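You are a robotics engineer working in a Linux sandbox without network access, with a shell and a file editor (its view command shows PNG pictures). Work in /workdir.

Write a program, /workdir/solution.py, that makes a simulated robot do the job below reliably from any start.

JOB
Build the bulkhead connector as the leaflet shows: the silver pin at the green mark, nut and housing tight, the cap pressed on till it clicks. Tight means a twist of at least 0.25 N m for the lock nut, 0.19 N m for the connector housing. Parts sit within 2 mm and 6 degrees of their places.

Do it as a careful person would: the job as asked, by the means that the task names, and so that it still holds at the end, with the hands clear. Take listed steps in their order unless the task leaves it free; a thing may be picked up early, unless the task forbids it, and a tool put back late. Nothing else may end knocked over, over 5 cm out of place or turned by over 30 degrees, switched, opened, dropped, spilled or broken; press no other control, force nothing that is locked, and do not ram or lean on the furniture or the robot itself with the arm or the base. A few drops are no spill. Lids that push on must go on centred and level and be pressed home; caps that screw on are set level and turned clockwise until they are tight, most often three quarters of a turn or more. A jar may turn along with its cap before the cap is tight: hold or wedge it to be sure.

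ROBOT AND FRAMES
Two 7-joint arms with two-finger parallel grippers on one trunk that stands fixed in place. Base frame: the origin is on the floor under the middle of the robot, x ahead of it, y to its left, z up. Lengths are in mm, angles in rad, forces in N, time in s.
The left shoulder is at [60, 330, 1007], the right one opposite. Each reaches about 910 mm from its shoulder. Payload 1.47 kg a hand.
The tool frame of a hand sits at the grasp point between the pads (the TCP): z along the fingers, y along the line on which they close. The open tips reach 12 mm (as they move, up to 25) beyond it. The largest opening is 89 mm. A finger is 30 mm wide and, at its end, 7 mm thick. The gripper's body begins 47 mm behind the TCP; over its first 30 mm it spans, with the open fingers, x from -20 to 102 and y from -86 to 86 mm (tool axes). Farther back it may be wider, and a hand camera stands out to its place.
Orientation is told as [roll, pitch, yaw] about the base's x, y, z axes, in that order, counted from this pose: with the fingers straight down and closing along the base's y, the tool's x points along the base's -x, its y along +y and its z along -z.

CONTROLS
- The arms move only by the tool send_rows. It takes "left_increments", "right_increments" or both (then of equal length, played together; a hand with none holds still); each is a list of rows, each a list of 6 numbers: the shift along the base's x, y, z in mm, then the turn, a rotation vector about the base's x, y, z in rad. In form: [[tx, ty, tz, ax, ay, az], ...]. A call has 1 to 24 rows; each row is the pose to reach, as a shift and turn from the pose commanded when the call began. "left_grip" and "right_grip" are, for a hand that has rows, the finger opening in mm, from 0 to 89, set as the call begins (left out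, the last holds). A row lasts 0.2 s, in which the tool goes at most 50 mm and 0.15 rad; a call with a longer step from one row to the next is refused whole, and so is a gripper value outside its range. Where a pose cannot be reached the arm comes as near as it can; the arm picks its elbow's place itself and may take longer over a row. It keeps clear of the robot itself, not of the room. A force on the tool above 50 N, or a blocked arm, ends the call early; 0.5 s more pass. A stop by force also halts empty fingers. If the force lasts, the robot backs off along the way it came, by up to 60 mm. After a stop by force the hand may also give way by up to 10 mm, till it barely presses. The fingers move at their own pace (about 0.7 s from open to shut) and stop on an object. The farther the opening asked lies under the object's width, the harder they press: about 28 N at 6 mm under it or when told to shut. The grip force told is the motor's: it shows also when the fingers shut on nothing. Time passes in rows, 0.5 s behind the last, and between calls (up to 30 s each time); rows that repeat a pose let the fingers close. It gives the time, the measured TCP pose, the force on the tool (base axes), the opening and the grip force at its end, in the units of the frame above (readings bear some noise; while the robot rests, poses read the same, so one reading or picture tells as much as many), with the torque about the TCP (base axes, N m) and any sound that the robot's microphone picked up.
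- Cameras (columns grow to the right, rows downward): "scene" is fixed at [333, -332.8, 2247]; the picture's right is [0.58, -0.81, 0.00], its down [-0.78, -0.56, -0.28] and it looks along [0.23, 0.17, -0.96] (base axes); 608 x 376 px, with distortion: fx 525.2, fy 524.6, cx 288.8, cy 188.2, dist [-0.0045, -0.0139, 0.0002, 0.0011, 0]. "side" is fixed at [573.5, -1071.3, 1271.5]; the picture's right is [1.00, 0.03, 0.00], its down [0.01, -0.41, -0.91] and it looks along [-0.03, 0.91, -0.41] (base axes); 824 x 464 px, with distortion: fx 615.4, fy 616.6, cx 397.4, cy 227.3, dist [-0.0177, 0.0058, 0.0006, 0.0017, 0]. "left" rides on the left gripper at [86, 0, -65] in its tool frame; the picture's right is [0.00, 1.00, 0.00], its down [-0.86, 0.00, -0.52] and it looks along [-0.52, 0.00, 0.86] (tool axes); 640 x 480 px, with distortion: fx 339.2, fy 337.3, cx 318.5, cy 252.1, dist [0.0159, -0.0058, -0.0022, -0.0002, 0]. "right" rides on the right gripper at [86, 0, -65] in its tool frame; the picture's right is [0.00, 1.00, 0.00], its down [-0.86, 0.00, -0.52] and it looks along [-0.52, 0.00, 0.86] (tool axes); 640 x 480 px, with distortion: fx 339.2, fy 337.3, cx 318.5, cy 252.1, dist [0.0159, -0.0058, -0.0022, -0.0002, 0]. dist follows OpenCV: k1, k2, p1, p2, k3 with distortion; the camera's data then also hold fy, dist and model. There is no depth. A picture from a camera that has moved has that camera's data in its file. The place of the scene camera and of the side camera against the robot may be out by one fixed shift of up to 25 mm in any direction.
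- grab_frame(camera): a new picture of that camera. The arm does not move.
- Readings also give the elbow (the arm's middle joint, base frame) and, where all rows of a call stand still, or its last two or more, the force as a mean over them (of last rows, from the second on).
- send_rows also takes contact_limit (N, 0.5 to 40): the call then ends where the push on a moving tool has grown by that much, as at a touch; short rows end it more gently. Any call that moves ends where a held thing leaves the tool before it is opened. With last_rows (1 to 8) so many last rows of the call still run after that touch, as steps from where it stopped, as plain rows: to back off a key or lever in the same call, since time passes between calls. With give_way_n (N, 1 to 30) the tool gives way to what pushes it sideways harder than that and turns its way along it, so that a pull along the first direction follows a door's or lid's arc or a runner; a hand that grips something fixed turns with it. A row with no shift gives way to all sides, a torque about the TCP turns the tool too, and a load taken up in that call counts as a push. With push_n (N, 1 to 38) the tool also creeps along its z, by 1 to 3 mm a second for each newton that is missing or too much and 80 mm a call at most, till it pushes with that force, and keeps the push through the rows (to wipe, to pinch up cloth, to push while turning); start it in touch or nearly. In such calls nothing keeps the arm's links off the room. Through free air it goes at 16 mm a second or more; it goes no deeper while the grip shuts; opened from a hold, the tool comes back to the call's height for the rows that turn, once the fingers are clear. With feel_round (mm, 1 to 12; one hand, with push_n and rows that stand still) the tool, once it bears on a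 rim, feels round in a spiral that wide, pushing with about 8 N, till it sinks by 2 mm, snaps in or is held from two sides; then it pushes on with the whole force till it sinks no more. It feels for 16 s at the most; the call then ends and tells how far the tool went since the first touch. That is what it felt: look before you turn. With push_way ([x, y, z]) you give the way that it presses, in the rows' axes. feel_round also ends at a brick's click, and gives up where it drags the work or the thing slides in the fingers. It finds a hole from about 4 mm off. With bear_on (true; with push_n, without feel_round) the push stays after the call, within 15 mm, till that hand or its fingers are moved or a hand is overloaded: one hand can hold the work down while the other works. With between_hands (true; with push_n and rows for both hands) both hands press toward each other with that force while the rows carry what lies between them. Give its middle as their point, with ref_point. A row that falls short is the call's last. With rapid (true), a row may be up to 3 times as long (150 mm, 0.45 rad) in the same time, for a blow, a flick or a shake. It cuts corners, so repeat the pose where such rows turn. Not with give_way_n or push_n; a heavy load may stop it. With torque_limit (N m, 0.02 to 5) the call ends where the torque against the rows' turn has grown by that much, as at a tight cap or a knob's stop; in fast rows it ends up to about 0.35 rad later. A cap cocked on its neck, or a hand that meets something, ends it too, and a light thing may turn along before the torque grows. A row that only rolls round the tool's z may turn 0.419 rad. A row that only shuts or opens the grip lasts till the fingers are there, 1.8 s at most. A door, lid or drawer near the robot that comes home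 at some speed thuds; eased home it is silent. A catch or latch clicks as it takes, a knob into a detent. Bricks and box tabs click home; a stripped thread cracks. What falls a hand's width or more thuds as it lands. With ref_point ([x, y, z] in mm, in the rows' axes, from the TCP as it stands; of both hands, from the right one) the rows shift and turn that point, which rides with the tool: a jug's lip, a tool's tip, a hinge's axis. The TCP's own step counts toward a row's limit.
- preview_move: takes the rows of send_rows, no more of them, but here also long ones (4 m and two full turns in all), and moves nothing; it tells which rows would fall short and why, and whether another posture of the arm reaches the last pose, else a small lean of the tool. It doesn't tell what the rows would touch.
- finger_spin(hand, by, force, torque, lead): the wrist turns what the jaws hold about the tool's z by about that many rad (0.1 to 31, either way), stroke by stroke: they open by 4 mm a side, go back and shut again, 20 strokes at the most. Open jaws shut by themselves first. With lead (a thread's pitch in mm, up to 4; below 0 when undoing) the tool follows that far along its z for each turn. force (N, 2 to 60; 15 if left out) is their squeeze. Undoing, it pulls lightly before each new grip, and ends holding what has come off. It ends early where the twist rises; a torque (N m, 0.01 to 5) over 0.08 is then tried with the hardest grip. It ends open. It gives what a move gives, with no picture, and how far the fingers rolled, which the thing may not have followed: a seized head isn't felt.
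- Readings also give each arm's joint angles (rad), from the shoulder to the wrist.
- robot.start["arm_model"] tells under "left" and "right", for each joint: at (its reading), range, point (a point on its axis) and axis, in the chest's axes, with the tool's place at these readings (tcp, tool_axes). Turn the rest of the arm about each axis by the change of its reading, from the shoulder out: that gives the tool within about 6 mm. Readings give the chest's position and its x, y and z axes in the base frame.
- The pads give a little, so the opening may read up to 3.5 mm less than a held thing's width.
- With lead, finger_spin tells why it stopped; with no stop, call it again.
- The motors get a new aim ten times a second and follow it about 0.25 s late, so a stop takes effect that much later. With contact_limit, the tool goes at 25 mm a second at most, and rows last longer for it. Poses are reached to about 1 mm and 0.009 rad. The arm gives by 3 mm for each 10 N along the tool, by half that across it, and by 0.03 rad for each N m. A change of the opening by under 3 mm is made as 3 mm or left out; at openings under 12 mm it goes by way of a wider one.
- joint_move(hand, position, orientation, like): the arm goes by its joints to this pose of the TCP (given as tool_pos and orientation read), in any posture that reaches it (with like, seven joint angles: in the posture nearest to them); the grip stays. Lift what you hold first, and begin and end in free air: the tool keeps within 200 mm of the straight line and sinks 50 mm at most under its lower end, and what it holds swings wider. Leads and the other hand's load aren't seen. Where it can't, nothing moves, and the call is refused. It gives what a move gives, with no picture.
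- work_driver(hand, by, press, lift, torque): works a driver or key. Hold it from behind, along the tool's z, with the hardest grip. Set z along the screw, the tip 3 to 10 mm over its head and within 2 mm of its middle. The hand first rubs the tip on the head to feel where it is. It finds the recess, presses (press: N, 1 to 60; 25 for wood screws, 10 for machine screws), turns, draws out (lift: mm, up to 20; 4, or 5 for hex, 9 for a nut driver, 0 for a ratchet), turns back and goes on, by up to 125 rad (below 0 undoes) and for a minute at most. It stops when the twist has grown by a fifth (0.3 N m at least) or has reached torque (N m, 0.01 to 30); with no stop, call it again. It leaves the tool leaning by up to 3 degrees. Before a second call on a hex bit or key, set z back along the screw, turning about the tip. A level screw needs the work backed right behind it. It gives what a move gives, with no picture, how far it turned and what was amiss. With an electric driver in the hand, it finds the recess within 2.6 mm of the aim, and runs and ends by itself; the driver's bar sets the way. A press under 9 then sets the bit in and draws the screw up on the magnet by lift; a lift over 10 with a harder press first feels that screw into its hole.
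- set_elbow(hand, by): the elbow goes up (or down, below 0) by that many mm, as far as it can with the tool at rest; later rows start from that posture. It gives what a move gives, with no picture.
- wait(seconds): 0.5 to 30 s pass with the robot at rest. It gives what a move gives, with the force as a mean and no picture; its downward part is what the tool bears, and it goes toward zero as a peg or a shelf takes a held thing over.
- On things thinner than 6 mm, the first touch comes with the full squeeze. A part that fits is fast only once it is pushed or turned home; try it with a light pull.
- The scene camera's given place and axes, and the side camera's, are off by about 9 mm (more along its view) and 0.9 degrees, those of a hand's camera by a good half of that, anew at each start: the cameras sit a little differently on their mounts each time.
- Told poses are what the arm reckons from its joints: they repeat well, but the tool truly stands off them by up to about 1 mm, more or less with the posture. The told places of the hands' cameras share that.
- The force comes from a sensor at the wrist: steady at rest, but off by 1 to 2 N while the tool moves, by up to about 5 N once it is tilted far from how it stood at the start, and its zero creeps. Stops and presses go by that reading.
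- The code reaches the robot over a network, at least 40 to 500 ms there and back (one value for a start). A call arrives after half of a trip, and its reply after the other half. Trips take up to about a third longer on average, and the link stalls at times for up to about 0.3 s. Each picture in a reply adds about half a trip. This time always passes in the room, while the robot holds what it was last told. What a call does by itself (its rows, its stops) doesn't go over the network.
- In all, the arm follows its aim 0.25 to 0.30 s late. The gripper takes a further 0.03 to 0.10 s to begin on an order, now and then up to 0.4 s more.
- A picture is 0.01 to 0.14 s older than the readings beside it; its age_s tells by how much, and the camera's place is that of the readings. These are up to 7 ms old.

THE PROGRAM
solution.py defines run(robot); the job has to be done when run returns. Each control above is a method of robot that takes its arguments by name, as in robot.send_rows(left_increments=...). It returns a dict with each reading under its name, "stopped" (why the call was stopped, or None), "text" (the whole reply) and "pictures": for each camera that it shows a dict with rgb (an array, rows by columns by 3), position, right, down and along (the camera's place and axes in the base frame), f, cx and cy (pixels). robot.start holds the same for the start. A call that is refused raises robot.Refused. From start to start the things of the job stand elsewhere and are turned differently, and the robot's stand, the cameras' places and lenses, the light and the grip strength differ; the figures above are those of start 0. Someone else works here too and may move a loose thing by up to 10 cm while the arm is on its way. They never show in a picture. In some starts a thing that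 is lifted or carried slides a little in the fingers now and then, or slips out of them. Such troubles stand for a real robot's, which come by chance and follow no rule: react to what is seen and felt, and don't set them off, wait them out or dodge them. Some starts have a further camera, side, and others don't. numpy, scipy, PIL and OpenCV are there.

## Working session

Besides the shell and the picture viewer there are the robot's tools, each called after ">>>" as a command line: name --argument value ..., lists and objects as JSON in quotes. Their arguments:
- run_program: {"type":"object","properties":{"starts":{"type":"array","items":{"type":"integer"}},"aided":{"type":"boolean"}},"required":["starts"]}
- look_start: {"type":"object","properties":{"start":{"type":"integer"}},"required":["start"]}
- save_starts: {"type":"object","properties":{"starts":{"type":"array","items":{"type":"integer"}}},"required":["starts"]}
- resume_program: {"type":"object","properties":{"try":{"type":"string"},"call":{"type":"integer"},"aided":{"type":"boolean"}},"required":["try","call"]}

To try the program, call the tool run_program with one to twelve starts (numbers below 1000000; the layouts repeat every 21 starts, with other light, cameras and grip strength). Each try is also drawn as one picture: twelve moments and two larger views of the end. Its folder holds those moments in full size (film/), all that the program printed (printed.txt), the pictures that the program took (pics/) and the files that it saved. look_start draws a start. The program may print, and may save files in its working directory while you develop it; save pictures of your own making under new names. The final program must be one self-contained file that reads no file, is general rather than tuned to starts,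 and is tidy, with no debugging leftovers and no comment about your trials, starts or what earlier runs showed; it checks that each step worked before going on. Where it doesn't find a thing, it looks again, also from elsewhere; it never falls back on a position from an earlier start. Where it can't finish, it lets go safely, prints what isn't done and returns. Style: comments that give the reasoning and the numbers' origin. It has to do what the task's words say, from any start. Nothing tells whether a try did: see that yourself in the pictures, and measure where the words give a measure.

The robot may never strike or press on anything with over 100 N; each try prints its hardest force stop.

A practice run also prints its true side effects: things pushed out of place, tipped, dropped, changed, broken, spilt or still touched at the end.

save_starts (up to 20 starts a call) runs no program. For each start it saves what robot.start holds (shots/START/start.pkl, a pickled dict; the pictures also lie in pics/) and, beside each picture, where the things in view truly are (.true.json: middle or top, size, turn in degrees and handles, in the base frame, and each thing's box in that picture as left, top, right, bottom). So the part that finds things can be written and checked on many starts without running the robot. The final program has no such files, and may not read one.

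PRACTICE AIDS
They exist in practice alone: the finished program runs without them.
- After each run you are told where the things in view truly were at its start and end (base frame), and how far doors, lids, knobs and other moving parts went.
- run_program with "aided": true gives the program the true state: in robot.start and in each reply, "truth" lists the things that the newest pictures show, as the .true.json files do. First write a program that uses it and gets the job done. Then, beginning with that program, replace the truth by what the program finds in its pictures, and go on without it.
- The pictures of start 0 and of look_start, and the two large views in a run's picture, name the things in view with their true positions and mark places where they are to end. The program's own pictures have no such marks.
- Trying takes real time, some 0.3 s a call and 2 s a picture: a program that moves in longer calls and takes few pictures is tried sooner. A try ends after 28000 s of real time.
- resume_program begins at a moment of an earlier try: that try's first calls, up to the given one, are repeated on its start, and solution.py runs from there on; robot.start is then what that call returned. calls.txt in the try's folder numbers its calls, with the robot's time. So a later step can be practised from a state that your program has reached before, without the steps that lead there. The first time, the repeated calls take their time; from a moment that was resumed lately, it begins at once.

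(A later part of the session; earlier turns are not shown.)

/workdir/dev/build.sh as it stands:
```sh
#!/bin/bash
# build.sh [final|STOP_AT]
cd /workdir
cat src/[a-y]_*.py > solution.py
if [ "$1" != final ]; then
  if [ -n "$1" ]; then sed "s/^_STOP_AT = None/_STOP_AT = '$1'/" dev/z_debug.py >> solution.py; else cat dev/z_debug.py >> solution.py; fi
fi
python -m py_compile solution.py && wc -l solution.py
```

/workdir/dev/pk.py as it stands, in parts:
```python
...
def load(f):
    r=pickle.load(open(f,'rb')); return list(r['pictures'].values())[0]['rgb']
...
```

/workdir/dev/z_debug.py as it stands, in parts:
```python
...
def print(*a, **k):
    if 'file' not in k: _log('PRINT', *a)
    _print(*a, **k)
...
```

>>> run_program --starts '[200,201,202,203,204,205,206,207,208,209,210,211]'

```text
start 200: the program ran to its end; ended at 898 s after 389 calls; force stops 0; side effects: none; picture: runs/053_start200/film.png
truly, at the start (base frame, mm): flange gasket middle [662.0, 172.0, 756.0], turned -93.0 degrees; lower insert middle [798.0, 46.0, 755.0], turned -55.0 degrees; earth pin middle [685.0, -185.0, 787.0], turned -90.0 degrees; contact pin middle [685.0, -221.0, 785.0], turned -90.0 degrees; contact pin middle [645.0, -149.0, 785.0], turned -90.0 degrees; contact pin middle [645.0, -185.0, 785.0], turned -90.0 degrees; contact pin middle [645.0, -221.0, 785.0], turned -90.0 degrees; contact pin middle [685.0, -149.0, 785.0], turned -90.0 degrees; seal disc middle [547.0, 270.0, 744.0], turned 108.0 degrees; upper insert middle [666.0, 289.0, 747.0], turned -172.0 degrees; coding ring middle [822.0, -159.0, 745.0], turned -105.0 degrees; lock nut middle [566.0, 157.0, 745.0], turned 64.0 degrees; connector housing middle [786.0, -56.0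, 770.0], turned 146.0 degrees; dust cap middle [735.0, -319.0, 747.0], turned -122.0 degrees; connector shell middle [665.0, 0.0, 763.0], turned -90.0 degrees
truly, at the end (base frame, mm): flange gasket middle [665.0, 0.0, 766.0], turned -94.0 degrees; lower insert middle [666.0, 0.0, 779.0], turned -91.0 degrees; earth pin middle [665.0, -12.0, 790.0], turned -91.0 degrees; contact pin middle [676.0, -6.0, 788.0], turned -29.0 degrees; contact pin middle [654.0, 7.0, 788.0], turned -75.0 degrees; contact pin middle [665.0, 12.0, 788.0], turned -91.0 degrees; contact pin middle [676.0, 6.0, 788.0], turned -91.0 degrees; contact pin middle [654.0, -6.0, 788.0], turned -61.0 degrees; seal disc middle [665.0, 0.0, 800.0], turned 29.0 degrees; upper insert middle [665.0, 0.0, 811.0], turned -150.0 degrees; coding ring middle [666.0, 0.0, 819.0], turned -92.0 degrees; lock nut middle [665.0, 0.0, 772.0], turned 40.0 degrees; connector housing middle [665.0, 0.0, 808.0], turned -164.0 degrees; dust cap middle [665.0, 0.0, 835.0], turned -99.0 degrees

start 201: the program ran to its end; ended at 1003 s after 439 calls; force stops 0; side effects: none; picture: runs/053_start201/film.png
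truly, at the start (base frame, mm): flange gasket middle [665.0, 170.0, 756.0], turned -90.0 degrees; lower insert middle [813.0, -228.0, 755.0], turned 54.0 degrees; earth pin middle [685.0, -185.0, 787.0], turned -90.0 degrees; contact pin middle [685.0, -221.0, 785.0], turned -90.0 degrees; contact pin middle [645.0, -149.0, 785.0], turned -90.0 degrees; contact pin middle [645.0, -185.0, 785.0], turned -90.0 degrees; contact pin middle [645.0, -221.0, 785.0], turned -90.0 degrees; contact pin middle [685.0, -149.0, 785.0], turned -90.0 degrees; seal disc middle [555.0, -52.0, 744.0], turned 155.0 degrees; upper insert middle [544.0, 123.0, 747.0], turned 76.0 degrees; coding ring middle [901.0, -323.0, 745.0], turned 43.0 degrees; lock nut middle [721.0, 285.0, 745.0], turned -73.0 degrees; connector housing middle [785.0, -65.0, 770.0], turned 95.0 degrees; dust cap middle [649.0, -303.0, 747.0], turned -103.0 degrees; connector shell middle [665.0, 0.0, 763.0], turned -90.0 degrees
truly, at the end (base frame, mm): flange gasket middle [666.0, 0.0, 766.0], turned -89.0 degrees; lower insert middle [666.0, 0.0, 779.0], turned -89.0 degrees; earth pin middle [665.0, -12.0, 790.0], turned -89.0 degrees; contact pin middle [676.0, 6.0, 788.0], turned -60.0 degrees; contact pin middle [654.0, -6.0, 788.0], turned -59.0 degrees; contact pin middle [665.0, 13.0, 788.0], turned -91.0 degrees; contact pin middle [676.0, -6.0, 788.0], turned -61.0 degrees; contact pin middle [654.0, 6.0, 788.0], turned -42.0 degrees; seal disc middle [665.0, 1.0, 800.0], turned 151.0 degrees; upper insert middle [665.0, 0.0, 811.0], turned 91.0 degrees; coding ring middle [666.0, 0.0, 819.0], turned 116.0 degrees; lock nut middle [665.0, 0.0, 772.0], turned -103.0 degrees; connector housing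 middle [665.0, 0.0, 808.0], turned 146.0 degrees; dust cap middle [666.0, 0.0, 836.0], turned -35.0 degrees
the lower insert slipped out of the fingers; looking again
the cap slipped out of the fingers; looking again

start 202: the program ran to its end; ended at 925 s after 385 calls; force stops 0; side effects: none; picture: runs/053_start202/film.png
truly, at the start (base frame, mm): flange gasket middle [665.0, 120.0, 756.0], turned -90.0 degrees; lower insert middle [574.0, -208.0, 755.0], turned -1.0 degrees; earth pin middle [685.0, -235.0, 787.0], turned -90.0 degrees; contact pin middle [685.0, -271.0, 785.0], turned -90.0 degrees; contact pin middle [645.0, -199.0, 785.0], turned -90.0 degrees; contact pin middle [645.0, -235.0, 785.0], turned -90.0 degrees; contact pin middle [645.0, -271.0, 785.0], turned -90.0 degrees; contact pin middle [685.0, -199.0, 785.0], turned -90.0 degrees; seal disc middle [559.0, 171.0, 744.0], turned -79.0 degrees; upper insert middle [749.0, 37.0, 747.0], turned -140.0 degrees; coding ring middle [568.0, -322.0, 745.0], turned 90.0 degrees; lock nut middle [559.0, 50.0, 745.0], turned 175.0 degrees; connector housing middle [792.0, -122.0, 770.0], turned -119.0 degrees; dust cap middle [702.0, -409.0, 747.0], turned -138.0 degrees; connector shell middle [665.0, -50.0, 763.0], turned -90.0 degrees
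truly, at the end (base frame, mm): flange gasket middle [665.0, -50.0, 766.0], turned -98.0 degrees; lower insert middle [666.0, -49.0, 779.0], turned -91.0 degrees; earth pin middle [665.0, -62.0, 790.0], turned -91.0 degrees; contact pin middle [676.0, -43.0, 788.0], turned -61.0 degrees; contact pin middle [654.0, -55.0, 788.0], turned -61.0 degrees; contact pin middle [665.0, -37.0, 788.0], turned -91.0 degrees; contact pin middle [675.0, -56.0, 788.0], turned -61.0 degrees; contact pin middle [654.0, -43.0, 788.0], turned -46.0 degrees; seal disc middle [665.0, -49.0, 800.0], turned -91.0 degrees; upper insert middle [665.0, -50.0, 811.0], turned -151.0 degrees; coding ring middle [665.0, -50.0, 819.0], turned 160.0 degrees; lock nut middle [665.0, -50.0, 772.0], turned 128.0 degrees; connector housing middle [665.0, -50.0, 808.0], turned -100.0 degrees; dust cap middle [665.0, -50.0, 835.0], turned -89.0 degrees

start 203: the program ran to its end; ended at 1013 s after 419 calls; force stops 0; side effects: none; picture: runs/053_start203/film.png
truly, at the start (base frame, mm): flange gasket middle [665.0, 170.0, 756.0], turned -90.0 degrees; lower insert middle [561.0, 18.0, 755.0], turned -9.0 degrees; earth pin middle [685.0, -185.0, 787.0], turned -90.0 degrees; contact pin middle [685.0, -221.0, 785.0], turned -90.0 degrees; contact pin middle [645.0, -149.0, 785.0], turned -90.0 degrees; contact pin middle [645.0, -185.0, 785.0], turned -90.0 degrees; contact pin middle [645.0, -221.0, 785.0], turned -90.0 degrees; contact pin middle [685.0, -149.0, 785.0], turned -90.0 degrees; seal disc middle [779.0, 66.0, 744.0], turned 53.0 degrees; upper insert middle [742.0, 237.0, 747.0], turned -90.0 degrees; coding ring middle [885.0, -168.0, 745.0], turned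 -41.0 degrees; lock nut middle [596.0, 339.0, 745.0], turned -39.0 degrees; connector housing middle [763.0, -92.0, 770.0], turned -43.0 degrees; dust cap middle [678.0, -309.0, 747.0], turned 106.0 degrees; connector shell middle [665.0, 0.0, 763.0], turned -90.0 degrees
truly, at the end (base frame, mm): flange gasket middle [665.0, 0.0, 766.0], turned -89.0 degrees; lower insert middle [666.0, 0.0, 779.0], turned -91.0 degrees; earth pin middle [665.0, -12.0, 790.0], turned -90.0 degrees; contact pin middle [675.0, -6.0, 788.0], turned -36.0 degrees; contact pin middle [654.0, 7.0, 788.0], turned -77.0 degrees; contact pin middle [665.0, 13.0, 788.0], turned -91.0 degrees; contact pin middle [676.0, 7.0, 788.0], turned -90.0 degrees; contact pin middle [654.0, -6.0, 788.0], turned -75.0 degrees; seal disc middle [664.0, 0.0, 800.0], turned 29.0 degrees; upper insert middle [665.0, 0.0, 811.0], turned -90.0 degrees; coding ring middle [665.0, 0.0, 819.0], turned 2.0 degrees; lock nut middle [665.0, 0.0, 772.0], turned -119.0 degrees; connector housing middle [665.0, 0.0, 808.0], turned -44.0 degrees; dust cap middle [665.0, 0.0, 836.0], turned 160.0 degrees
the housing slipped out of the fingers; looking again

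start 204: the program ran to its end; ended at 969 s after 410 calls; force stops 0; side effects: none; picture: runs/053_start204/film.png
truly, at the start (base frame, mm): flange gasket middle [667.0, 221.0, 756.0], turned -96.0 degrees; lower insert middle [547.0, 290.0, 755.0], turned -18.0 degrees; earth pin middle [685.0, -135.0, 787.0], turned -90.0 degrees; contact pin middle [685.0, -171.0, 785.0], turned -90.0 degrees; contact pin middle [645.0, -99.0, 785.0], turned -90.0 degrees; contact pin middle [645.0, -135.0, 785.0], turned -90.0 degrees; contact pin middle [645.0, -171.0, 785.0], turned -90.0 degrees; contact pin middle [685.0, -99.0, 785.0], turned -90.0 degrees; seal disc middle [763.0, 41.0, 744.0], turned -123.0 degrees; upper insert middle [554.0, 79.0, 747.0], turned -143.0 degrees; coding ring middle [790.0, -223.0, 745.0], turned -21.0 degrees; lock nut middle [630.0, 419.0, 745.0], turned 115.0 degrees; connector housing middle [760.0, -51.0, 770.0], turned -64.0 degrees; dust cap middle [616.0, -282.0, 747.0], turned -117.0 degrees
truly, at the end (base frame, mm): flange gasket middle [665.0, 51.0, 766.0], turned -100.0 degrees; lower insert middle [666.0, 50.0, 779.0], turned -92.0 degrees; earth pin middle [664.0, 38.0, 790.0], turned -94.0 degrees; contact pin middle [675.0, 44.0, 788.0], turned -52.0 degrees; contact pin middle [654.0, 57.0, 788.0], turned -85.0 degrees; contact pin middle [665.0, 63.0, 788.0], turned -46.0 degrees; contact pin middle [676.0, 56.0, 788.0], turned -75.0 degrees; contact pin middle [654.0, 45.0, 788.0], turned -77.0 degrees; seal disc middle [665.0, 51.0, 800.0], turned -92.0 degrees; upper insert middle [665.0, 51.0, 811.0], turned -152.0 degrees; coding ring middle [665.0, 50.0, 819.0], turned 6.0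 degrees; lock nut middle [665.0, 50.0, 772.0], turned 38.0 degrees; connector housing middle [665.0, 50.0, 808.0], turned -49.0 degrees; dust cap middle [665.0, 50.0, 836.0], turned -50.0 degrees

start 205: the program ran to its end; ended at 934 s after 398 calls; force stops 0; side effects: none; picture: runs/053_start205/film.png
truly, at the start (base frame, mm): flange gasket middle [665.0, 170.0, 756.0], turned -90.0 degrees; lower insert middle [562.0, 339.0, 755.0], turned 175.0 degrees; earth pin middle [685.0, -185.0, 787.0], turned -90.0 degrees; contact pin middle [685.0, -221.0, 785.0], turned -90.0 degrees; contact pin middle [645.0, -149.0, 785.0], turned -90.0 degrees; contact pin middle [645.0, -185.0, 785.0], turned -90.0 degrees; contact pin middle [645.0, -221.0, 785.0], turned -90.0 degrees; contact pin middle [685.0, -149.0, 785.0], turned -90.0 degrees; seal disc middle [759.0, 208.0, 744.0], turned -157.0 degrees; upper insert middle [737.0, 80.0, 747.0], turned 156.0 degrees; coding ring middle [566.0, -228.0, 745.0], turned -157.0 degrees; lock nut middle [681.0, 298.0, 745.0], turned 82.0 degrees; connector housing middle [746.0, -89.0, 770.0], turned -174.0 degrees; dust cap middle [782.0, -271.0, 747.0], turned 61.0 degrees; connector shell middle [665.0, 0.0, 763.0], turned -90.0 degrees
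truly, at the end (base frame, mm): flange gasket middle [665.0, 0.0, 766.0], turned -92.0 degrees; lower insert middle [666.0, 0.0, 779.0], turned -88.0 degrees; earth pin middle [666.0, -13.0, 790.0], turned -87.0 degrees; contact pin middle [676.0, 6.0, 788.0], turned -53.0 degrees; contact pin middle [655.0, -7.0, 788.0], turned -56.0 degrees; contact pin middle [665.0, 12.0, 788.0], turned -92.0 degrees; contact pin middle [676.0, -6.0, 788.0], turned -60.0 degrees; contact pin middle [654.0, 5.0, 788.0], turned -44.0 degrees; seal disc middle [665.0, 0.0, 800.0], turned -148.0 degrees; upper insert middle [665.0, -1.0, 811.0], turned 93.0 degrees; coding ring middle [665.0, 0.0, 819.0], turned 176.0 degrees; lock nut middle [665.0, 0.0, 772.0], turned 82.0 degrees; connector housing middle [665.0, 0.0, 808.0], turned -133.0 degrees; dust cap middle [665.0, 0.0, 836.0], turned 84.0 degrees
the lock nut slipped out of the fingers; looking again

start 206: the program ran to its end; ended at 991 s after 403 calls; force stops 0; side effects: none; picture: runs/053_start206/film.png
truly, at the start (base frame, mm): flange gasket middle [665.0, 170.0, 756.0], turned -90.0 degrees; lower insert middle [558.0, 227.0, 755.0], turned 96.0 degrees; earth pin middle [685.0, -185.0, 787.0], turned -90.0 degrees; contact pin middle [685.0, -221.0, 785.0], turned -90.0 degrees; contact pin middle [645.0, -149.0, 785.0], turned -90.0 degrees; contact pin middle [645.0, -185.0, 785.0], turned -90.0 degrees; contact pin middle [645.0, -221.0, 785.0], turned -90.0 degrees; contact pin middle [685.0, -149.0, 785.0], turned -90.0 degrees; seal disc middle [572.0, -60.0, 744.0], turned -118.0 degrees; upper insert middle [753.0, 183.0, 747.0], turned 18.0 degrees; coding ring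 middle [871.0, -284.0, 745.0], turned 154.0 degrees; lock nut middle [577.0, 135.0, 745.0], turned -153.0 degrees; connector housing middle [784.0, -29.0, 770.0], turned -103.0 degrees; dust cap middle [731.0, -416.0, 747.0], turned -109.0 degrees; connector shell middle [665.0, 0.0, 763.0], turned -90.0 degrees
truly, at the end (base frame, mm): flange gasket middle [665.0, 1.0, 766.0], turned -91.0 degrees; lower insert middle [666.0, 0.0, 779.0], turned -89.0 degrees; earth pin middle [665.0, -13.0, 790.0], turned -90.0 degrees; contact pin middle [676.0, -6.0, 788.0], turned -31.0 degrees; contact pin middle [654.0, 6.0, 788.0], turned -74.0 degrees; contact pin middle [665.0, 13.0, 788.0], turned -88.0 degrees; contact pin middle [676.0, 6.0, 788.0], turned -66.0 degrees; contact pin middle [654.0, -7.0, 788.0], turned -79.0 degrees; seal disc middle [665.0, 0.0, 800.0], turned -149.0 degrees; upper insert middle [665.0, 0.0, 811.0], turned 30.0 degrees; coding ring middle [665.0, 1.0, 819.0], turned -143.0 degrees; lock nut middle [665.0, 0.0, 772.0], turned -177.0 degrees; connector housing middle [665.0, 0.0, 808.0], turned -133.0 degrees; dust cap middle [665.0, 0.0, 835.0], turned -75.0 degrees
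the gold pin slipped out of the fingers; looking again

start 207: the program ran to its end; ended at 1017 s after 395 calls; force stops 0; side effects: none; picture: runs/053_start207/film.png
truly, at the start (base frame, mm): flange gasket middle [665.0, 170.0, 756.0], turned -90.0 degrees; lower insert middle [553.0, -73.0, 755.0], turned 76.0 degrees; earth pin middle [685.0, -185.0, 787.0], turned -90.0 degrees; contact pin middle [685.0, -221.0, 785.0], turned -90.0 degrees; contact pin middle [645.0, -149.0, 785.0], turned -90.0 degrees; contact pin middle [645.0, -185.0, 785.0], turned -90.0 degrees; contact pin middle [645.0, -221.0, 785.0], turned -90.0 degrees; contact pin middle [685.0, -149.0, 785.0], turned -90.0 degrees; seal disc middle [595.0, 286.0, 744.0], turned 72.0 degrees; upper insert middle [753.0, 155.0, 747.0], turned -1.0 degrees; coding ring middle [836.0, -324.0, 745.0], turned 28.0 degrees; lock nut middle [675.0, 279.0, 745.0], turned -119.0 degrees; connector housing middle [828.0, 84.0, 770.0], turned 34.0 degrees; dust cap middle [767.0, -219.0, 747.0], turned -120.0 degrees; connector shell middle [665.0, 0.0, 763.0], turned -90.0 degrees
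truly, at the end (base frame, mm): flange gasket middle [664.0, 0.0, 766.0], turned -91.0 degrees; lower insert middle [666.0, 0.0, 779.0], turned -92.0 degrees; earth pin middle [664.0, -12.0, 790.0], turned -92.0 degrees; contact pin middle [676.0, 6.0, 788.0], turned -58.0 degrees; contact pin middle [654.0, -6.0, 788.0], turned -58.0 degrees; contact pin middle [665.0, 13.0, 788.0], turned -91.0 degrees; contact pin middle [675.0, -6.0, 788.0], turned -62.0 degrees; contact pin middle [654.0, 7.0, 788.0], turned -39.0 degrees; seal disc middle [665.0, 0.0, 800.0], turned 29.0 degrees; upper insert middle [665.0, 0.0, 811.0], turned -31.0 degrees; coding ring middle [665.0, 1.0, 819.0], turned 51.0 degrees; lock nut middle [665.0, 0.0, 772.0], turned 180.0 degrees; connector housing middle [665.0, 0.0, 808.0], turned 70.0 degrees; dust cap middle [665.0, 0.0, 835.0], turned -97.0 degrees

start 208: the program ran to its end; ended at 1023 s after 390 calls; force stops 0; side effects: none; picture: runs/053_start208/film.png
truly, at the start (base frame, mm): flange gasket middle [665.0, 270.0, 756.0], turned -90.0 degrees; lower insert middle [802.0, 274.0, 755.0], turned -130.0 degrees; earth pin middle [685.0, -85.0, 787.0], turned -90.0 degrees; contact pin middle [685.0, -121.0, 785.0], turned -90.0 degrees; contact pin middle [645.0, -49.0, 785.0], turned -90.0 degrees; contact pin middle [645.0, -85.0, 785.0], turned -90.0 degrees; contact pin middle [645.0, -121.0, 785.0], turned -90.0 degrees; contact pin middle [685.0, -49.0, 785.0], turned -90.0 degrees; seal disc middle [723.0, 396.0, 744.0], turned 143.0 degrees; upper insert middle [566.0, 265.0, 747.0], turned -149.0 degrees; coding ring middle [577.0, 36.0, 745.0], turned -8.0 degrees; lock nut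 middle [611.0, 399.0, 745.0], turned 77.0 degrees; connector housing middle [804.0, 20.0, 770.0], turned -73.0 degrees; dust cap middle [830.0, -136.0, 747.0], turned 7.0 degrees; connector shell middle [665.0, 100.0, 763.0], turned -90.0 degrees
truly, at the end (base frame, mm): flange gasket middle [665.0, 100.0, 766.0], turned -85.0 degrees; lower insert middle [666.0, 100.0, 779.0], turned -90.0 degrees; earth pin middle [665.0, 87.0, 790.0], turned -90.0 degrees; contact pin middle [676.0, 106.0, 788.0], turned -91.0 degrees; contact pin middle [654.0, 94.0, 788.0], turned -62.0 degrees; contact pin middle [665.0, 113.0, 788.0], turned -40.0 degrees; contact pin middle [676.0, 94.0, 788.0], turned -97.0 degrees; contact pin middle [654.0, 106.0, 788.0], turned -90.0 degrees; seal disc middle [665.0, 100.0, 800.0], turned 89.0 degrees; upper insert middle [665.0, 100.0, 811.0], turned 150.0 degrees; coding ring middle [665.0, 100.0, 819.0], turned 32.0 degrees; lock nut middle [665.0, 100.0, 772.0], turned 4.0 degrees; connector housing middle [665.0, 100.0, 808.0], turned -19.0 degrees; dust cap middle [665.0, 100.0, 835.0], turned 27.0 degrees; connector shell middle [665.0, 100.0, 763.0], turned -91.0 degrees

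start 209: the program ran to its end; ended at 896 s after 401 calls; force stops 0; side effects: none; picture: runs/053_start209/film.png
truly, at the start (base frame, mm): flange gasket middle [665.0, 70.0, 756.0], turned -90.0 degrees; lower insert middle [894.0, 84.0, 755.0], turned -4.0 degrees; earth pin middle [685.0, -285.0, 787.0], turned -90.0 degrees; contact pin middle [685.0, -321.0, 785.0], turned -90.0 degrees; contact pin middle [645.0, -249.0, 785.0], turned -90.0 degrees; contact pin middle [645.0, -285.0, 785.0], turned -90.0 degrees; contact pin middle [645.0, -321.0, 785.0], turned -90.0 degrees; contact pin middle [685.0, -249.0, 785.0], turned -90.0 degrees; seal disc middle [790.0, -43.0, 744.0], turned 123.0 degrees; upper insert middle [748.0, 260.0, 747.0], turned -128.0 degrees; coding ring middle [567.0, -203.0, 745.0], turned 12.0 degrees; lock nut middle [590.0, 171.0, 745.0], turned 28.0 degrees; connector housing middle [783.0, -229.0, 770.0], turned -66.0 degrees; dust cap middle [729.0, -392.0, 747.0], turned -49.0 degrees; connector shell middle [665.0, -100.0, 763.0], turned -90.0 degrees
truly, at the end (base frame, mm): flange gasket middle [665.0, -99.0, 766.0], turned -102.0 degrees; lower insert middle [667.0, -100.0, 779.0], turned -90.0 degrees; earth pin middle [665.0, -112.0, 790.0], turned -90.0 degrees; contact pin middle [676.0, -93.0, 788.0], turned -60.0 degrees; contact pin middle [654.0, -106.0, 788.0], turned -60.0 degrees; contact pin middle [665.0, -87.0, 788.0], turned -90.0 degrees; contact pin middle [676.0, -106.0, 788.0], turned -43.0 degrees; contact pin middle [654.0, -94.0, 788.0], turned -29.0 degrees; seal disc middle [665.0, -100.0, 800.0], turned 150.0 degrees; upper insert middle [665.0, -99.0,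 811.0], turned 30.0 degrees; coding ring middle [567.0, -203.0, 745.0], turned 12.0 degrees; lock nut middle [665.0, -100.0, 772.0], turned 43.0 degrees; connector housing middle [783.0, -229.0, 770.0], turned -66.0 degrees; dust cap middle [729.0, -392.0, 747.0], turned -49.0 degrees; connector leaflet middle [966.0, -218.0, 873.0], turned -90.0 degrees; connector shell middle [665.0, -100.0, 763.0], turned -90.0 degrees
the lock nut is not where it was; looking again
the gold pin slipped out of the fingers; looking again
the upper insert slipped out of the fingers; looking again
Stopped: the upper insert does not sit in its place. Not done: upper insert, housing, coding ring, cap.

start 210: the program ran to its end; ended at 1012 s after 405 calls; force stops 0; side effects: none; picture: runs/053_start210/film.png
truly, at the start (base frame, mm): flange gasket middle [665.0, 170.0, 756.0], turned -90.0 degrees; lower insert middle [575.0, -86.0, 755.0], turned -26.0 degrees; earth pin middle [685.0, -185.0, 787.0], turned -90.0 degrees; contact pin middle [685.0, -221.0, 785.0], turned -90.0 degrees; contact pin middle [645.0, -149.0, 785.0], turned -90.0 degrees; contact pin middle [645.0, -185.0, 785.0], turned -90.0 degrees; contact pin middle [645.0, -221.0, 785.0], turned -90.0 degrees; contact pin middle [685.0, -149.0, 785.0], turned -90.0 degrees; seal disc middle [792.0, 49.0, 744.0], turned -162.0 degrees; upper insert middle [577.0, 45.0, 747.0], turned 46.0 degrees; coding ring middle [763.0, -415.0, 745.0], turned -46.0 degrees; lock nut middle [762.0, 369.0, 745.0], turned 20.0 degrees; connector housing middle [805.0, -127.0, 770.0], turned -54.0 degrees; dust cap middle [731.0, -304.0, 747.0], turned 42.0 degrees; connector shell middle [665.0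, 0.0, 763.0], turned -90.0 degrees
truly, at the end (base frame, mm): flange gasket middle [665.0, 0.0, 766.0], turned -89.0 degrees; lower insert middle [666.0, -1.0, 779.0], turned -92.0 degrees; earth pin middle [664.0, -13.0, 790.0], turned -92.0 degrees; contact pin middle [676.0, 5.0, 788.0], turned -62.0 degrees; contact pin middle [654.0, -7.0, 788.0], turned -62.0 degrees; contact pin middle [665.0, 12.0, 788.0], turned -94.0 degrees; contact pin middle [675.0, -7.0, 788.0], turned -59.0 degrees; contact pin middle [654.0, 6.0, 788.0], turned -53.0 degrees; seal disc middle [665.0, 0.0, 800.0], turned -152.0 degrees; upper insert middle [665.0, 0.0, 811.0], turned 88.0 degrees; coding ring middle [665.0, -1.0, 819.0], turned -13.0 degrees; lock nut middle [665.0, 0.0, 772.0], turned -20.0 degrees; connector housing middle [665.0, 0.0, 808.0], turned -73.0 degrees; dust cap middle [665.0, 0.0, 835.0], turned 66.0 degrees

start 211: the program ran to its end; ended at 1194 s after 466 calls; force stops 0; side effects: none; picture: runs/053_start211/film.png
truly, at the start (base frame, mm): flange gasket middle [665.0, 170.0, 756.0], turned -90.0 degrees; lower insert middle [779.0, -163.0, 755.0], turned -126.0 degrees; earth pin middle [685.0, -185.0, 787.0], turned -90.0 degrees; contact pin middle [685.0, -221.0, 785.0], turned -90.0 degrees; contact pin middle [645.0, -149.0, 785.0], turned -90.0 degrees; contact pin middle [645.0, -185.0, 785.0], turned -90.0 degrees; contact pin middle [645.0, -221.0, 785.0], turned -90.0 degrees; contact pin middle [685.0, -149.0, 785.0], turned -90.0 degrees; seal disc middle [760.0, 288.0, 744.0], turned 100.0 degrees; upper insert middle [550.0, 60.0, 747.0], turned -60.0 degrees; coding ring middle [548.0,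 -124.0, 745.0], turned -133.0 degrees; lock nut middle [633.0, 273.0, 745.0], turned -5.0 degrees; connector housing middle [844.0, -8.0, 770.0], turned -170.0 degrees; dust cap middle [676.0, -301.0, 747.0], turned -96.0 degrees; connector shell middle [665.0, 0.0, 763.0], turned -90.0 degrees
truly, at the end (base frame, mm): flange gasket middle [666.0, 0.0, 766.0], turned -89.0 degrees; lower insert middle [667.0, 1.0, 779.0], turned -89.0 degrees; earth pin middle [665.0, -11.0, 790.0], turned -90.0 degrees; contact pin middle [676.0, 7.0, 788.0], turned -60.0 degrees; contact pin middle [654.0, -5.0, 788.0], turned -60.0 degrees; contact pin middle [665.0, 13.0, 788.0], turned -89.0 degrees; contact pin middle [676.0, -5.0, 788.0], turned -60.0 degrees; contact pin middle [654.0, 7.0, 788.0], turned -39.0 degrees; seal disc middle [666.0, 1.0, 799.0], turned 91.0 degrees; upper insert middle [665.0, 1.0, 811.0], turned -89.0 degrees; coding ring middle [666.0, 1.0, 819.0], turned -118.0 degrees; lock nut middle [665.0, 1.0, 772.0], turned 5.0 degrees; connector housing middle [665.0, 1.0, 808.0], turned -107.0 degrees; dust cap middle [665.0, 1.0, 835.0], turned -42.0 degrees
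the seal disc is not where it was; looking again
```

```bash
cd /workdir && ls runs/053_start209 runs/053_start209/pics | tail -50; tail -100 runs/053_start209/calls.txt | cut -c1-220
```

```text
362_left.json
362_left.png
370_left.json
370_left.png
372_left.json
372_left.png
378_left.json
378_left.png
388_right.json
388_right.png
394_right.json
394_right.png
403_right.json
403_right.png
409_right.json
409_right.png
411_right.json
411_right.png
414_left.json
414_left.png
416_left.json
416_left.png
420_right.json
420_right.png
422_right.json
422_right.png
425_left.json
425_left.png
427_left.json
427_left.png
430_right.json
430_right.png
432_right.json
432_right.png
434_right.json
434_right.png
436_right.json
436_right.png
438_right.json
438_right.png
440_right.json
440_right.png
444_left.json
444_left.png
446_left.json
446_left.png
448_left.json
448_left.png
450_left.json
450_left.png
302 688.2 s send_rows
303 689.4 s send_rows
304 689.5 s grab_frame
305 690.8 s send_rows
306 692.0 s send_rows
307 697.0 s send_rows
308 700.1 s send_rows
309 701.2 s send_rows
310 703.0 s send_rows
311 705.3 s send_rows
312 705.4 s grab_frame
313 709.3 s send_rows
314 712.4 s send_rows
315 712.5 s grab_frame
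316 714.2 s send_rows
317 716.2 s send_rows
318 718.0 s send_rows
319 720.5 s send_rows
320 722.7 s send_rows
321 724.9 s send_rows
322 727.4 s send_rows
323 727.5 s grab_frame
324 731.0 s send_rows
325 731.1 s grab_frame
326 732.9 s send_rows
327 734.9 s send_rows
328 736.7 s send_rows
329 739.2 s send_rows
330 742.6 s send_rows
331 742.7 s grab_frame
332 744.0 s send_rows
333 745.4 s send_rows
334 750.4 s send_rows
335 752.3 s send_rows
336 753.3 s send_rows
337 755.4 s send_rows
338 760.4 s send_rows
339 764.1 s send_rows
340 764.2 s grab_frame
341 766.2 s send_rows
342 770.9 s send_rows
343 773.2 s send_rows
344 775.3 s send_rows
345 777.1 s send_rows
346 777.2 s grab_frame
347 782.5 s send_rows
348 783.6 s send_rows
349 788.3 s send_rows
350 790.5 s send_rows
351 792.5 s send_rows
352 797.6 s send_rows
353 798.6 s send_rows
354 798.7 s grab_frame
355 802.5 s send_rows
356 807.4 s send_rows
357 810.2 s send_rows
358 812.3 s send_rows
359 815.9 s send_rows
360 816.0 s grab_frame
361 818.8 s send_rows
362 818.9 s grab_frame
363 822.8 s send_rows
364 825.3 s send_rows
365 825.4 s grab_frame
366 828.5 s send_rows
367 828.6 s grab_frame
368 832.5 s send_rows
369 835.8 s send_rows
370 835.9 s grab_frame
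371 838.9 s send_rows
372 839.0 s grab_frame
373 843.7 s send_rows
374 846.1 s send_rows
375 846.2 s grab_frame
376 849.6 s send_rows
377 849.7 s grab_frame
378 853.9 s send_rows
379 857.2 s send_rows
380 857.3 s grab_frame
381 860.5 s send_rows
382 860.6 s grab_frame
383 863.2 s send_rows
384 863.4 s grab_frame
385 866.7 s send_rows
386 866.8 s grab_frame
387 869.8 s send_rows
388 869.9 s grab_frame
389 873.2 s send_rows
390 873.4 s grab_frame
391 878.1 s send_rows
392 882.4 s send_rows
393 882.5 s grab_frame
394 886.0 s send_rows
395 886.1 s grab_frame
396 889.1 s send_rows
397 889.2 s grab_frame
398 892.4 s send_rows
399 892.5 s grab_frame
400 895.2 s send_rows
401 896.4 s send_rows
```

View /workdir/runs/053_start209/film.png

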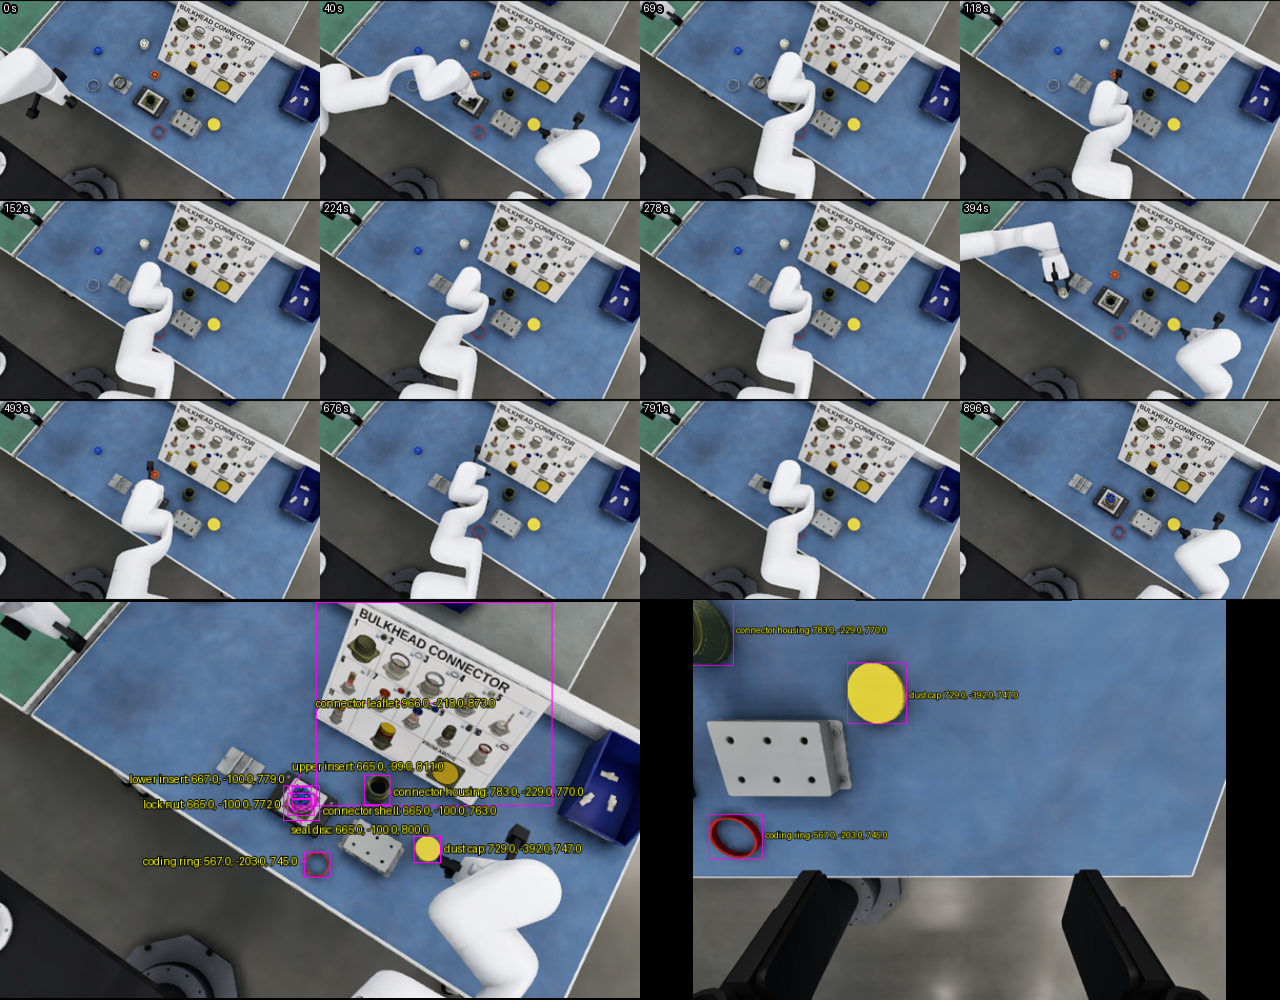

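```bash
cd /workdir && ls runs/053_start209/pics/*.png | tail -32 | xargs -n1 basename | tr '\n' ' '; grep grab_frame runs/053_start209/calls.txt | tail -32 | cut -d' ' -f1 | tr '\n' ' '; cat runs/053_start209/printed.txt; python - <<'E'
import glob,cv2,numpy as np,json
fs=sorted(glob.glob('runs/053_start209/pics/*.png'))[-26:-17]
ims=[]
for f in fs:
    im=cv2.imread(f); cv2.putText(im,f.split('/')[-1],(10,30),0,1,(0,255,255),2); ims.append(cv2.resize(im,(480,360)))
cv2.imwrite('pics/m.png',np.vstack([np.hstack(ims[i:i+3]) for i in (0,3,6)]))
print(json.load(open(fs[0].replace('.png','.json'))))
E
```

```text
321_right.png 328_right.png 336_right.png 340_right.png 347_right.png 350_right.png 358_right.png 362_left.png 370_left.png 372_left.png 378_left.png 388_right.png 394_right.png 403_right.png 409_right.png 411_right.png 414_left.png 416_left.png 420_right.png 422_right.png 425_left.png 427_left.png 430_right.png 432_right.png 434_right.png 436_right.png 438_right.png 440_right.png 444_left.png 446_left.png 448_left.png 450_left.png 277 283 291 294 301 304 312 315 323 325 331 340 346 354 360 362 365 367 370 372 375 377 380 382 384 386 388 390 393 395 397 399 the lock nut is not where it was; looking again
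the gold pin slipped out of the fingers; looking again
the upper insert slipped out of the fingers; looking again
Stopped: the upper insert does not sit in its place. Not done: upper insert, housing, coding ring, cap.
{'position': [693.1, -85.4, 961.4], 'right': [0.3558, -0.9346, -0.0017], 'down': [-0.9168, -0.3494, 0.1933], 'along': [-0.1813, -0.0672, -0.9812], 'f': 339.2, 'cx': 318.5, 'cy': 252.1, 'fy': 337.3, 'dist': [0.0159, -0.0058, -0.0022, -0.0002, 0], 'model': 'radial', 'age_s': 0.107}
```

View /workdir/pics/m.png

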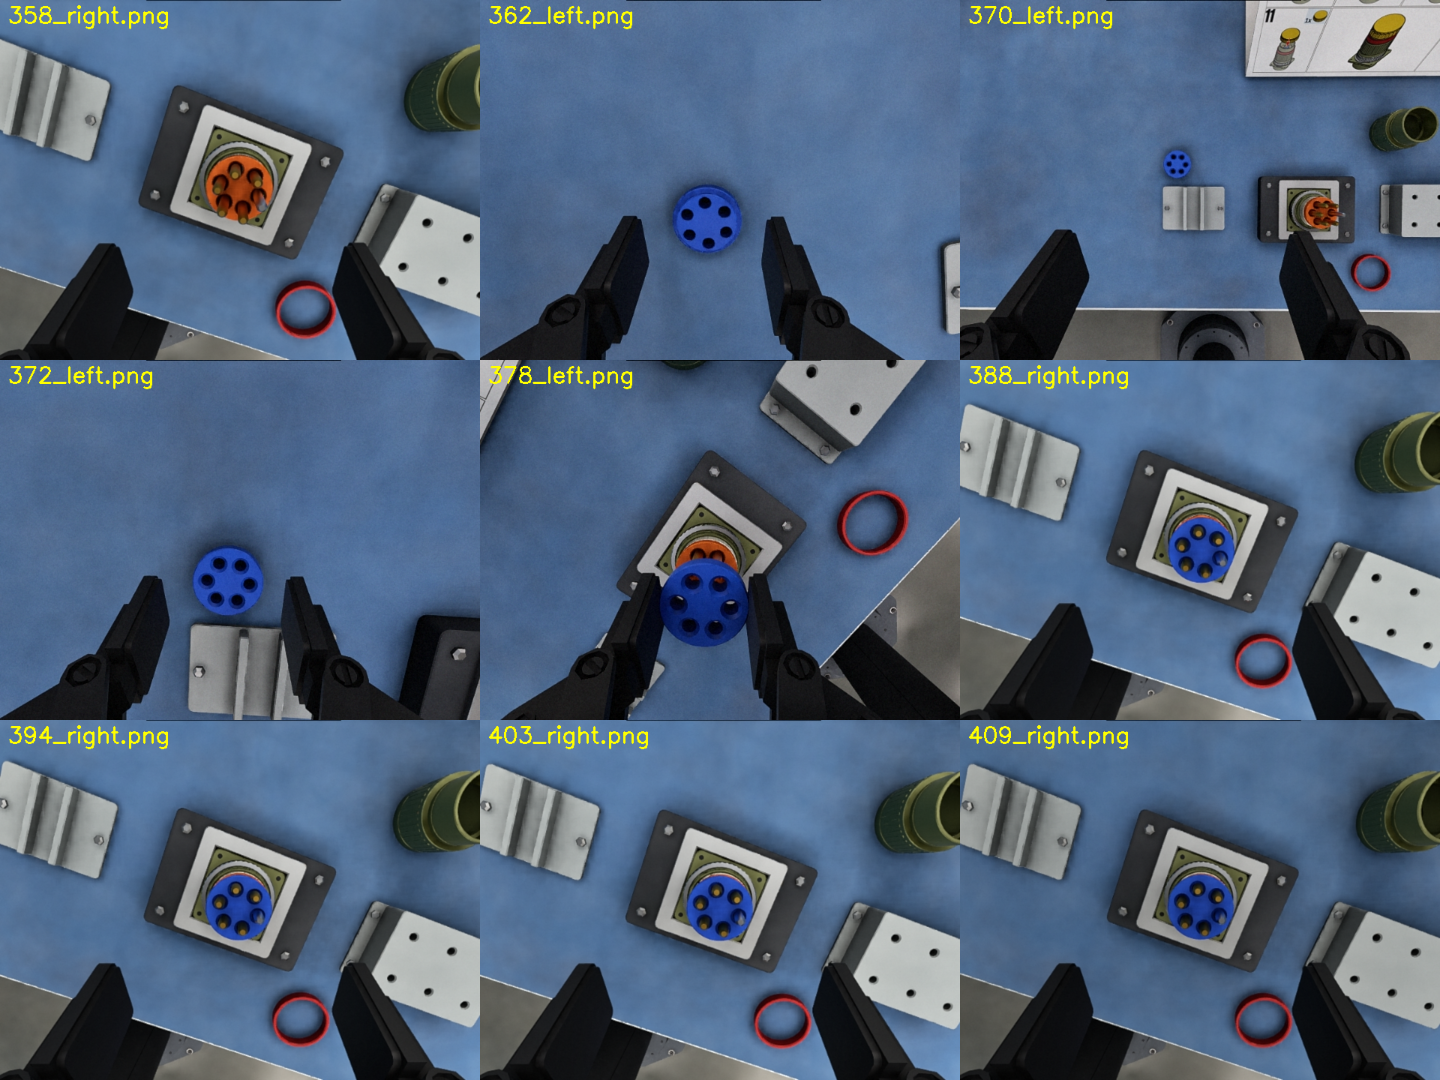

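```bash
cd /workdir && ls -t dev | head -60; cat dev/resume.sh; cat dev/z_debug.py; cat dev/x_slip.py
```

```text
ex35.py
ex34.py
ex33.py
ex32.py
ex31.py
ex30.py
ex29.py
ex28.py
x_near.py
ex27.py
ex26.py
ex25.py
ex20.py
ex24.py
ex23.py
ex22.py
x_pins.py
ex19.py
ex18.py
ex17.py
ex21.py
world.py
x_pick.py
resume.sh
x_resume.py
z_debug.py
reg1.py
joints.py
x_slip.py
x_drop.py
x_gasket.py
ex16.py
vm.py
moves.py
build.sh
off.py
sub.py
cal0.pkl
pk.py
collect1.py
ex15.py
lib0.py
ex14.py
ex13.py
ex12.py
ex11.py
ex10.py
ex9.py
ex8.py
ex7.py
ex6.py
ex5.py
ex4.py
ex3.py
t3.py
vis0.py
mount_r0.npy
t2.py
t1.py
ex2.py
#!/bin/bash
# resume.sh RUN VIEWNUMBER 'python statements using job, b'
cd /workdir; dev/build.sh >/dev/null; cat dev/x_resume.py >> solution.py
cat >> solution.py <<EOF
def run(robot):
    job = _restore(robot, '$1', $2); b = job.bench
    try:
        $3
    except Stuck as e: print('Stuck', e)
EOF
python - <<EOF
import pickle,glob
d=pickle.load(open(sorted(glob.glob('runs/$1/v*.pkl'))[$2-1],'rb')); t=d['state']['time']
L=[l.split() for l in open('runs/$1/calls.txt')]
print('resume call',next(l for l in L if float(l[1])>=t-.06 and l[3]=='grab_frame'))
EOF


# ---- debug tail ----
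import pickle as _pk, sys as _sys, time as _time, traceback as _tb
np.set_printoptions(precision=1, suppress=True, linewidth=200)
_LOG = open('log.txt', 'w'); _N = [0, 0]; _T = {}
_NAMES = {GASKET: 'flange gasket', NUT: 'lock nut', LOWER: 'lower insert', SEAL: 'seal disc', UPPER: 'upper insert', HOUSING: 'connector housing', RING: 'coding ring', CAP: 'dust cap', EARTH: 'earth pin', **{p: 'contact pin' for p in GOLD}}
def _log(*a):
    print(*a, file=_LOG); _LOG.flush()
_print = print
def print(*a, **k):
    if 'file' not in k: _log('PRINT', *a)
    _print(*a, **k)
def _notes(r):
    return [l[:200].replace('the force on the tool changed by as much as was asked; the commanded pose now lies on the row','F').split(chr(39)+'s line')[0] for l in r['text'].split('\n') if l and not l.startswith(('left_', 'right_', 'chest', 'time:', 'stops so far')) and 'joints allow' not in l]
def _wrap(cls, name):
    def deco(f):
        old = getattr(cls, name); setattr(cls, name, lambda *a, **k: f(old, *a, **k))
    return deco
def _ps(p):
    return 'None' if p is None else '%s yaw %.1f tilt %.1f' % (p.at, p.yaw, p.tilt)
def _truth(part, pose):
    c = pose.apply([0, 0, part.height / 2]); ts = [t for t in _T.get('now', []) if t['name'] == _NAMES[part]]
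    if not ts: return 'no truth'
    t = min(ts, key=lambda t: np.linalg.norm(c - t['centre']))
    if part is LOWER: c = pose.apply([0, 1, part.height / 2])
    return 'err %s dyaw %.1f truetilt %s' % (c - t['centre'], wrap(pose.yaw - t['yaw'], part.period) if part.period else 0, t['tilt'])
@_wrap(Arm, 'look')
def _(old, s):
    r = s.robot.grab_frame(camera=s.side); _N[0] += 1; _N[1] += 1
    _T['now'] = r.get('truth', []); who = _sys._getframe(2).f_code.co_name
    d = dict(pictures=r['pictures'], truth=_T['now'], mount=(s.mount.at, s.mount.axes), state={k: v for k, v in s.reply.items() if k not in ('pictures', 'arm_model')},
             held=s.held and (s.held[0].name, s.held[1].at, s.held[1].axes))
    b = _T['job'].bench
    d['bench'] = {k: (getattr(b, k).at, getattr(b, k).axes) for k in ('fixture', 'shell', 'rack') if getattr(b, k)}; d['lying'] = [(p.name, q.at, q.axes) for p, q in b.lying.items()]; d['stand'] = b.stand and (b.stand.at, b.stand.axes); d['built'] = b.built; d['core'] = (_T['job'].core.at, _T['job'].core.axes)
    name = 'v%03d_%s_%s' % (_N[0], _T.get('step', ''), who); _pk.dump(d, open(name + '.pkl', 'wb')); _log('  look', name, 'call', _N[1])
    return View(r['pictures'][s.side], s)
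@_wrap(Arm, 'follow')
def _(old, s, poses, opening=None, **k):
    ok = old(s, poses, opening, **k); _N[1] += (len(poses) + 21) // 22
    who = _sys._getframe(2).f_code.co_name; e = s.tool.at - poses[-1].at
    if who != 'glide' or not ok or _notes(s.reply) or np.linalg.norm(e) > 2:
        _log('    %s %s t%.0f n%d' % (s.side[0], who, s.reply['time'], len(poses)), s.tool.at, 'e', e, 'h%.0f' % s.tool.yaw, 'F', s.force, 'Mz', s.twist, 'w', s.opening, s.grip_force, _notes(s.reply) or '')
    return ok
@_wrap(Arm, 'unwind')
def _(old, s):
    r = old(s); _N[1] += 1; _log("  unwind", r, s.side, s.tool.at, s.joints, _notes(s.reply) or ""); return r
@_wrap(Bench, 'calibrate')
def _(old, s, arm):
    old(s, arm); _log('  calib', arm.side, arm.mount.at - CAMERA.at, np.degrees(rotvec(arm.mount.axes @ CAMERA.axes.T)).round(2).tolist(), _ps(s.fixture))
@_wrap(Bench, 'anchor')
def _(old, s, view, arm):
    old(s, view, arm); t = [(t['centre'][:2], t['yaw']) for t in _T['now'] if t['name'] == 'connector shell']
    _log('  anchor', _ps(s.fixture), '| shell', _ps(s.fixture.inverse() @ s.shell), t, _T['fits'][-2:])
_fit = fit
def fit(*a, **k):
    r = _fit(*a, **k); _T.setdefault('fits', []).append(round(float(r[1]), 2)); return r
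@_wrap(Job, 'take')
def _(old, s, grasp):
    src = s.bench.lying[grasp.part]; t = src @ grasp.hold; u = grasp.target @ grasp.hold; ln = lambda t: np.degrees(np.arcsin(t.axes[2, 0]))
    _log(' take', grasp.part.name, grasp.arm.side, 'h%.0f lean %.0f -> h%.0f lean %.0f gap %.0f' % (t.yaw, ln(t), u.yaw, ln(u), grasp.gap), _ps(src), 'to', grasp.target.at, 'cost %.1f' % grasp.cost, 'spare %.0f %.0f' % (grasp.arm.spare(t), grasp.arm.spare(u)))
    return old(s, grasp)
@_wrap(Bench, 'resight')
def _(old, s, part, view):
    p = old(s, part, view); _log('  resight', _ps(p), _T['fits'][-1:], _truth(part, p) if p else ''); return p
@_wrap(Job, 'read_holes')
def _(old, s, arm, n):
    r = old(s, arm, n); _log('  holes', r); return r
@_wrap(Bench, 'seek')
def _(old, s, part, last, trust=True):
    t0 = _time.process_time(); r = old(s, part, last, trust); p = s.lying.get(part)
    _log('  SEEK', part.name, 'trust', trust, r, 'fallen', part in s.fallen, _ps(p), 'axis h%.0f' % heading_of(p.axes[:, 2]) if p else '', _truth(part, p) if p else '', 'cpu %.0f' % (_time.process_time() - t0)); return r
_ff = find_fallen
def find_fallen(ev, part, near=None):
    r = _ff(ev, part, near); _log('  find_fallen %.2f' % r[0], len(ev), part.middle(r[1]), 'tilt %.0f' % r[1].tilt); return r
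@_wrap(Job, 'set_down')
def _(old, s, arm, pose):
    _log('  set_down', _ps(pose)); return old(s, arm, pose)
@_wrap(Job, 'check_in_hand')
def _(old, s, arm, view):
    part, a = arm.held; old(s, arm, view); b = arm.held[1]; F = spin(view.tool.yaw); A, B = view.tool @ a, view.tool @ b
    _log('  inhand', part.name, 'moved', (B.at - A.at) @ F, np.degrees(rotvec(B.axes @ A.axes.T)) @ F, _T['fits'][-2:], '| before', _truth(part, A), '| after', _truth(part, B))
@_wrap(Job, 'inspect')
def _(old, s, part, seat):
    height = part.rest; p = old(s, part, seat); _log('  inspect', part.name, 'want', height, _ps(p), _T['fits'][-1:], _truth(part, s.bench.shell @ (p or seat.shifted(height * UP)))); return p
@_wrap(Job, 'press')
def _(old, s, *a):
    r = old(s, *a); _log('  press', a[0].name, a[1:], 'above %.1f' % r); return r
@_wrap(Job, '__init__')
def _(old, s, robot):
    old(s, robot); _T['job'] = s
def _step(cls, n):
    @_wrap(cls, n)
    def _(old, s, *a):
        _T['step'] = n; _log('STEP', n, 'call', _N[1], 'cpu %.0f' % _time.process_time())
        if n == _STOP_AT: raise Stuck('debug stop')
        return old(s, *a)
_STOP_AT = None
_step(Bench, 'survey')
for _n in ('gasket', 'nut', 'lower_insert', 'pins', 'seal', 'upper_insert', 'housing', 'ring', 'cap'): _step(Job, _n)
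_run = run
def run(robot):
    try: _run(robot)
    except Exception: _log(_tb.format_exc()); raise
    _log('END call', _N[1], 'cpu %.0f' % _time.process_time())

_DROP = {}
@_wrap(Bench, 'travel')
def _(old, s, arm, goal, opening=None):
    if not _DROP:
        rng = _DROP['rng'] = np.random.default_rng(int(abs(s.arms[0].robot.start['left_tool_pos'][0]) * 1e4) + _SEED)
        _DROP['todo'] = list(_WHICH(rng))
    rng = _DROP['rng']
    if arm.held and arm.held[0] in _DROP['todo'] and _sys._getframe(2).f_code.co_name == 'insert':
        part = arm.held[0]; _DROP['todo'].remove(part)
        height = max(s.safe_height(arm, arm.tool.toward(goal, sh)) for sh in span(0, 1, .05)); share = 0
        if rng.random() < (.15 if part in PINS else .45):
            h = (height - arm.tool.at[2]) * rng.uniform(.6, 1); arm.rise(h - 8)
            arm.follow([arm.tool.shifted(z * UP) for z in (4, 7, 8, 8)], arm.opening + 12)
        else:
            arm.rise(height - arm.tool.at[2]); g = Pose(np.r_[goal.at[:2], max(goal.at[2], height)], goal.axes); share = rng.uniform(.1, 1.05); a = arm.tool; n = int(a.distance_to(g) / 22 + abs(a.yaw - g.yaw) / 7) + 2
            rows = [a.toward(g, x) for x in span(0, 1, 1 / n)[1:]]; cut = max(int(share * len(rows)), 1); rows += rows[-1:] * 4
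            arm.follow(rows[:cut]); arm.follow(rows[cut:cut + 3] + rows[cut:cut + 3][-1:], arm.opening + 12)
        arm.held = None
        raise Missed(f'FORCED {part.name} {share:.1f}')
    return old(s, arm, goal, opening)
_SEED = 0
def _WHICH(rng):
    return [GASKET, LOWER, PINS[rng.integers(3)], PINS[3 + rng.integers(3)], HOUSING, [NUT, SEAL, UPPER, RING, CAP][rng.integers(5)]]
```

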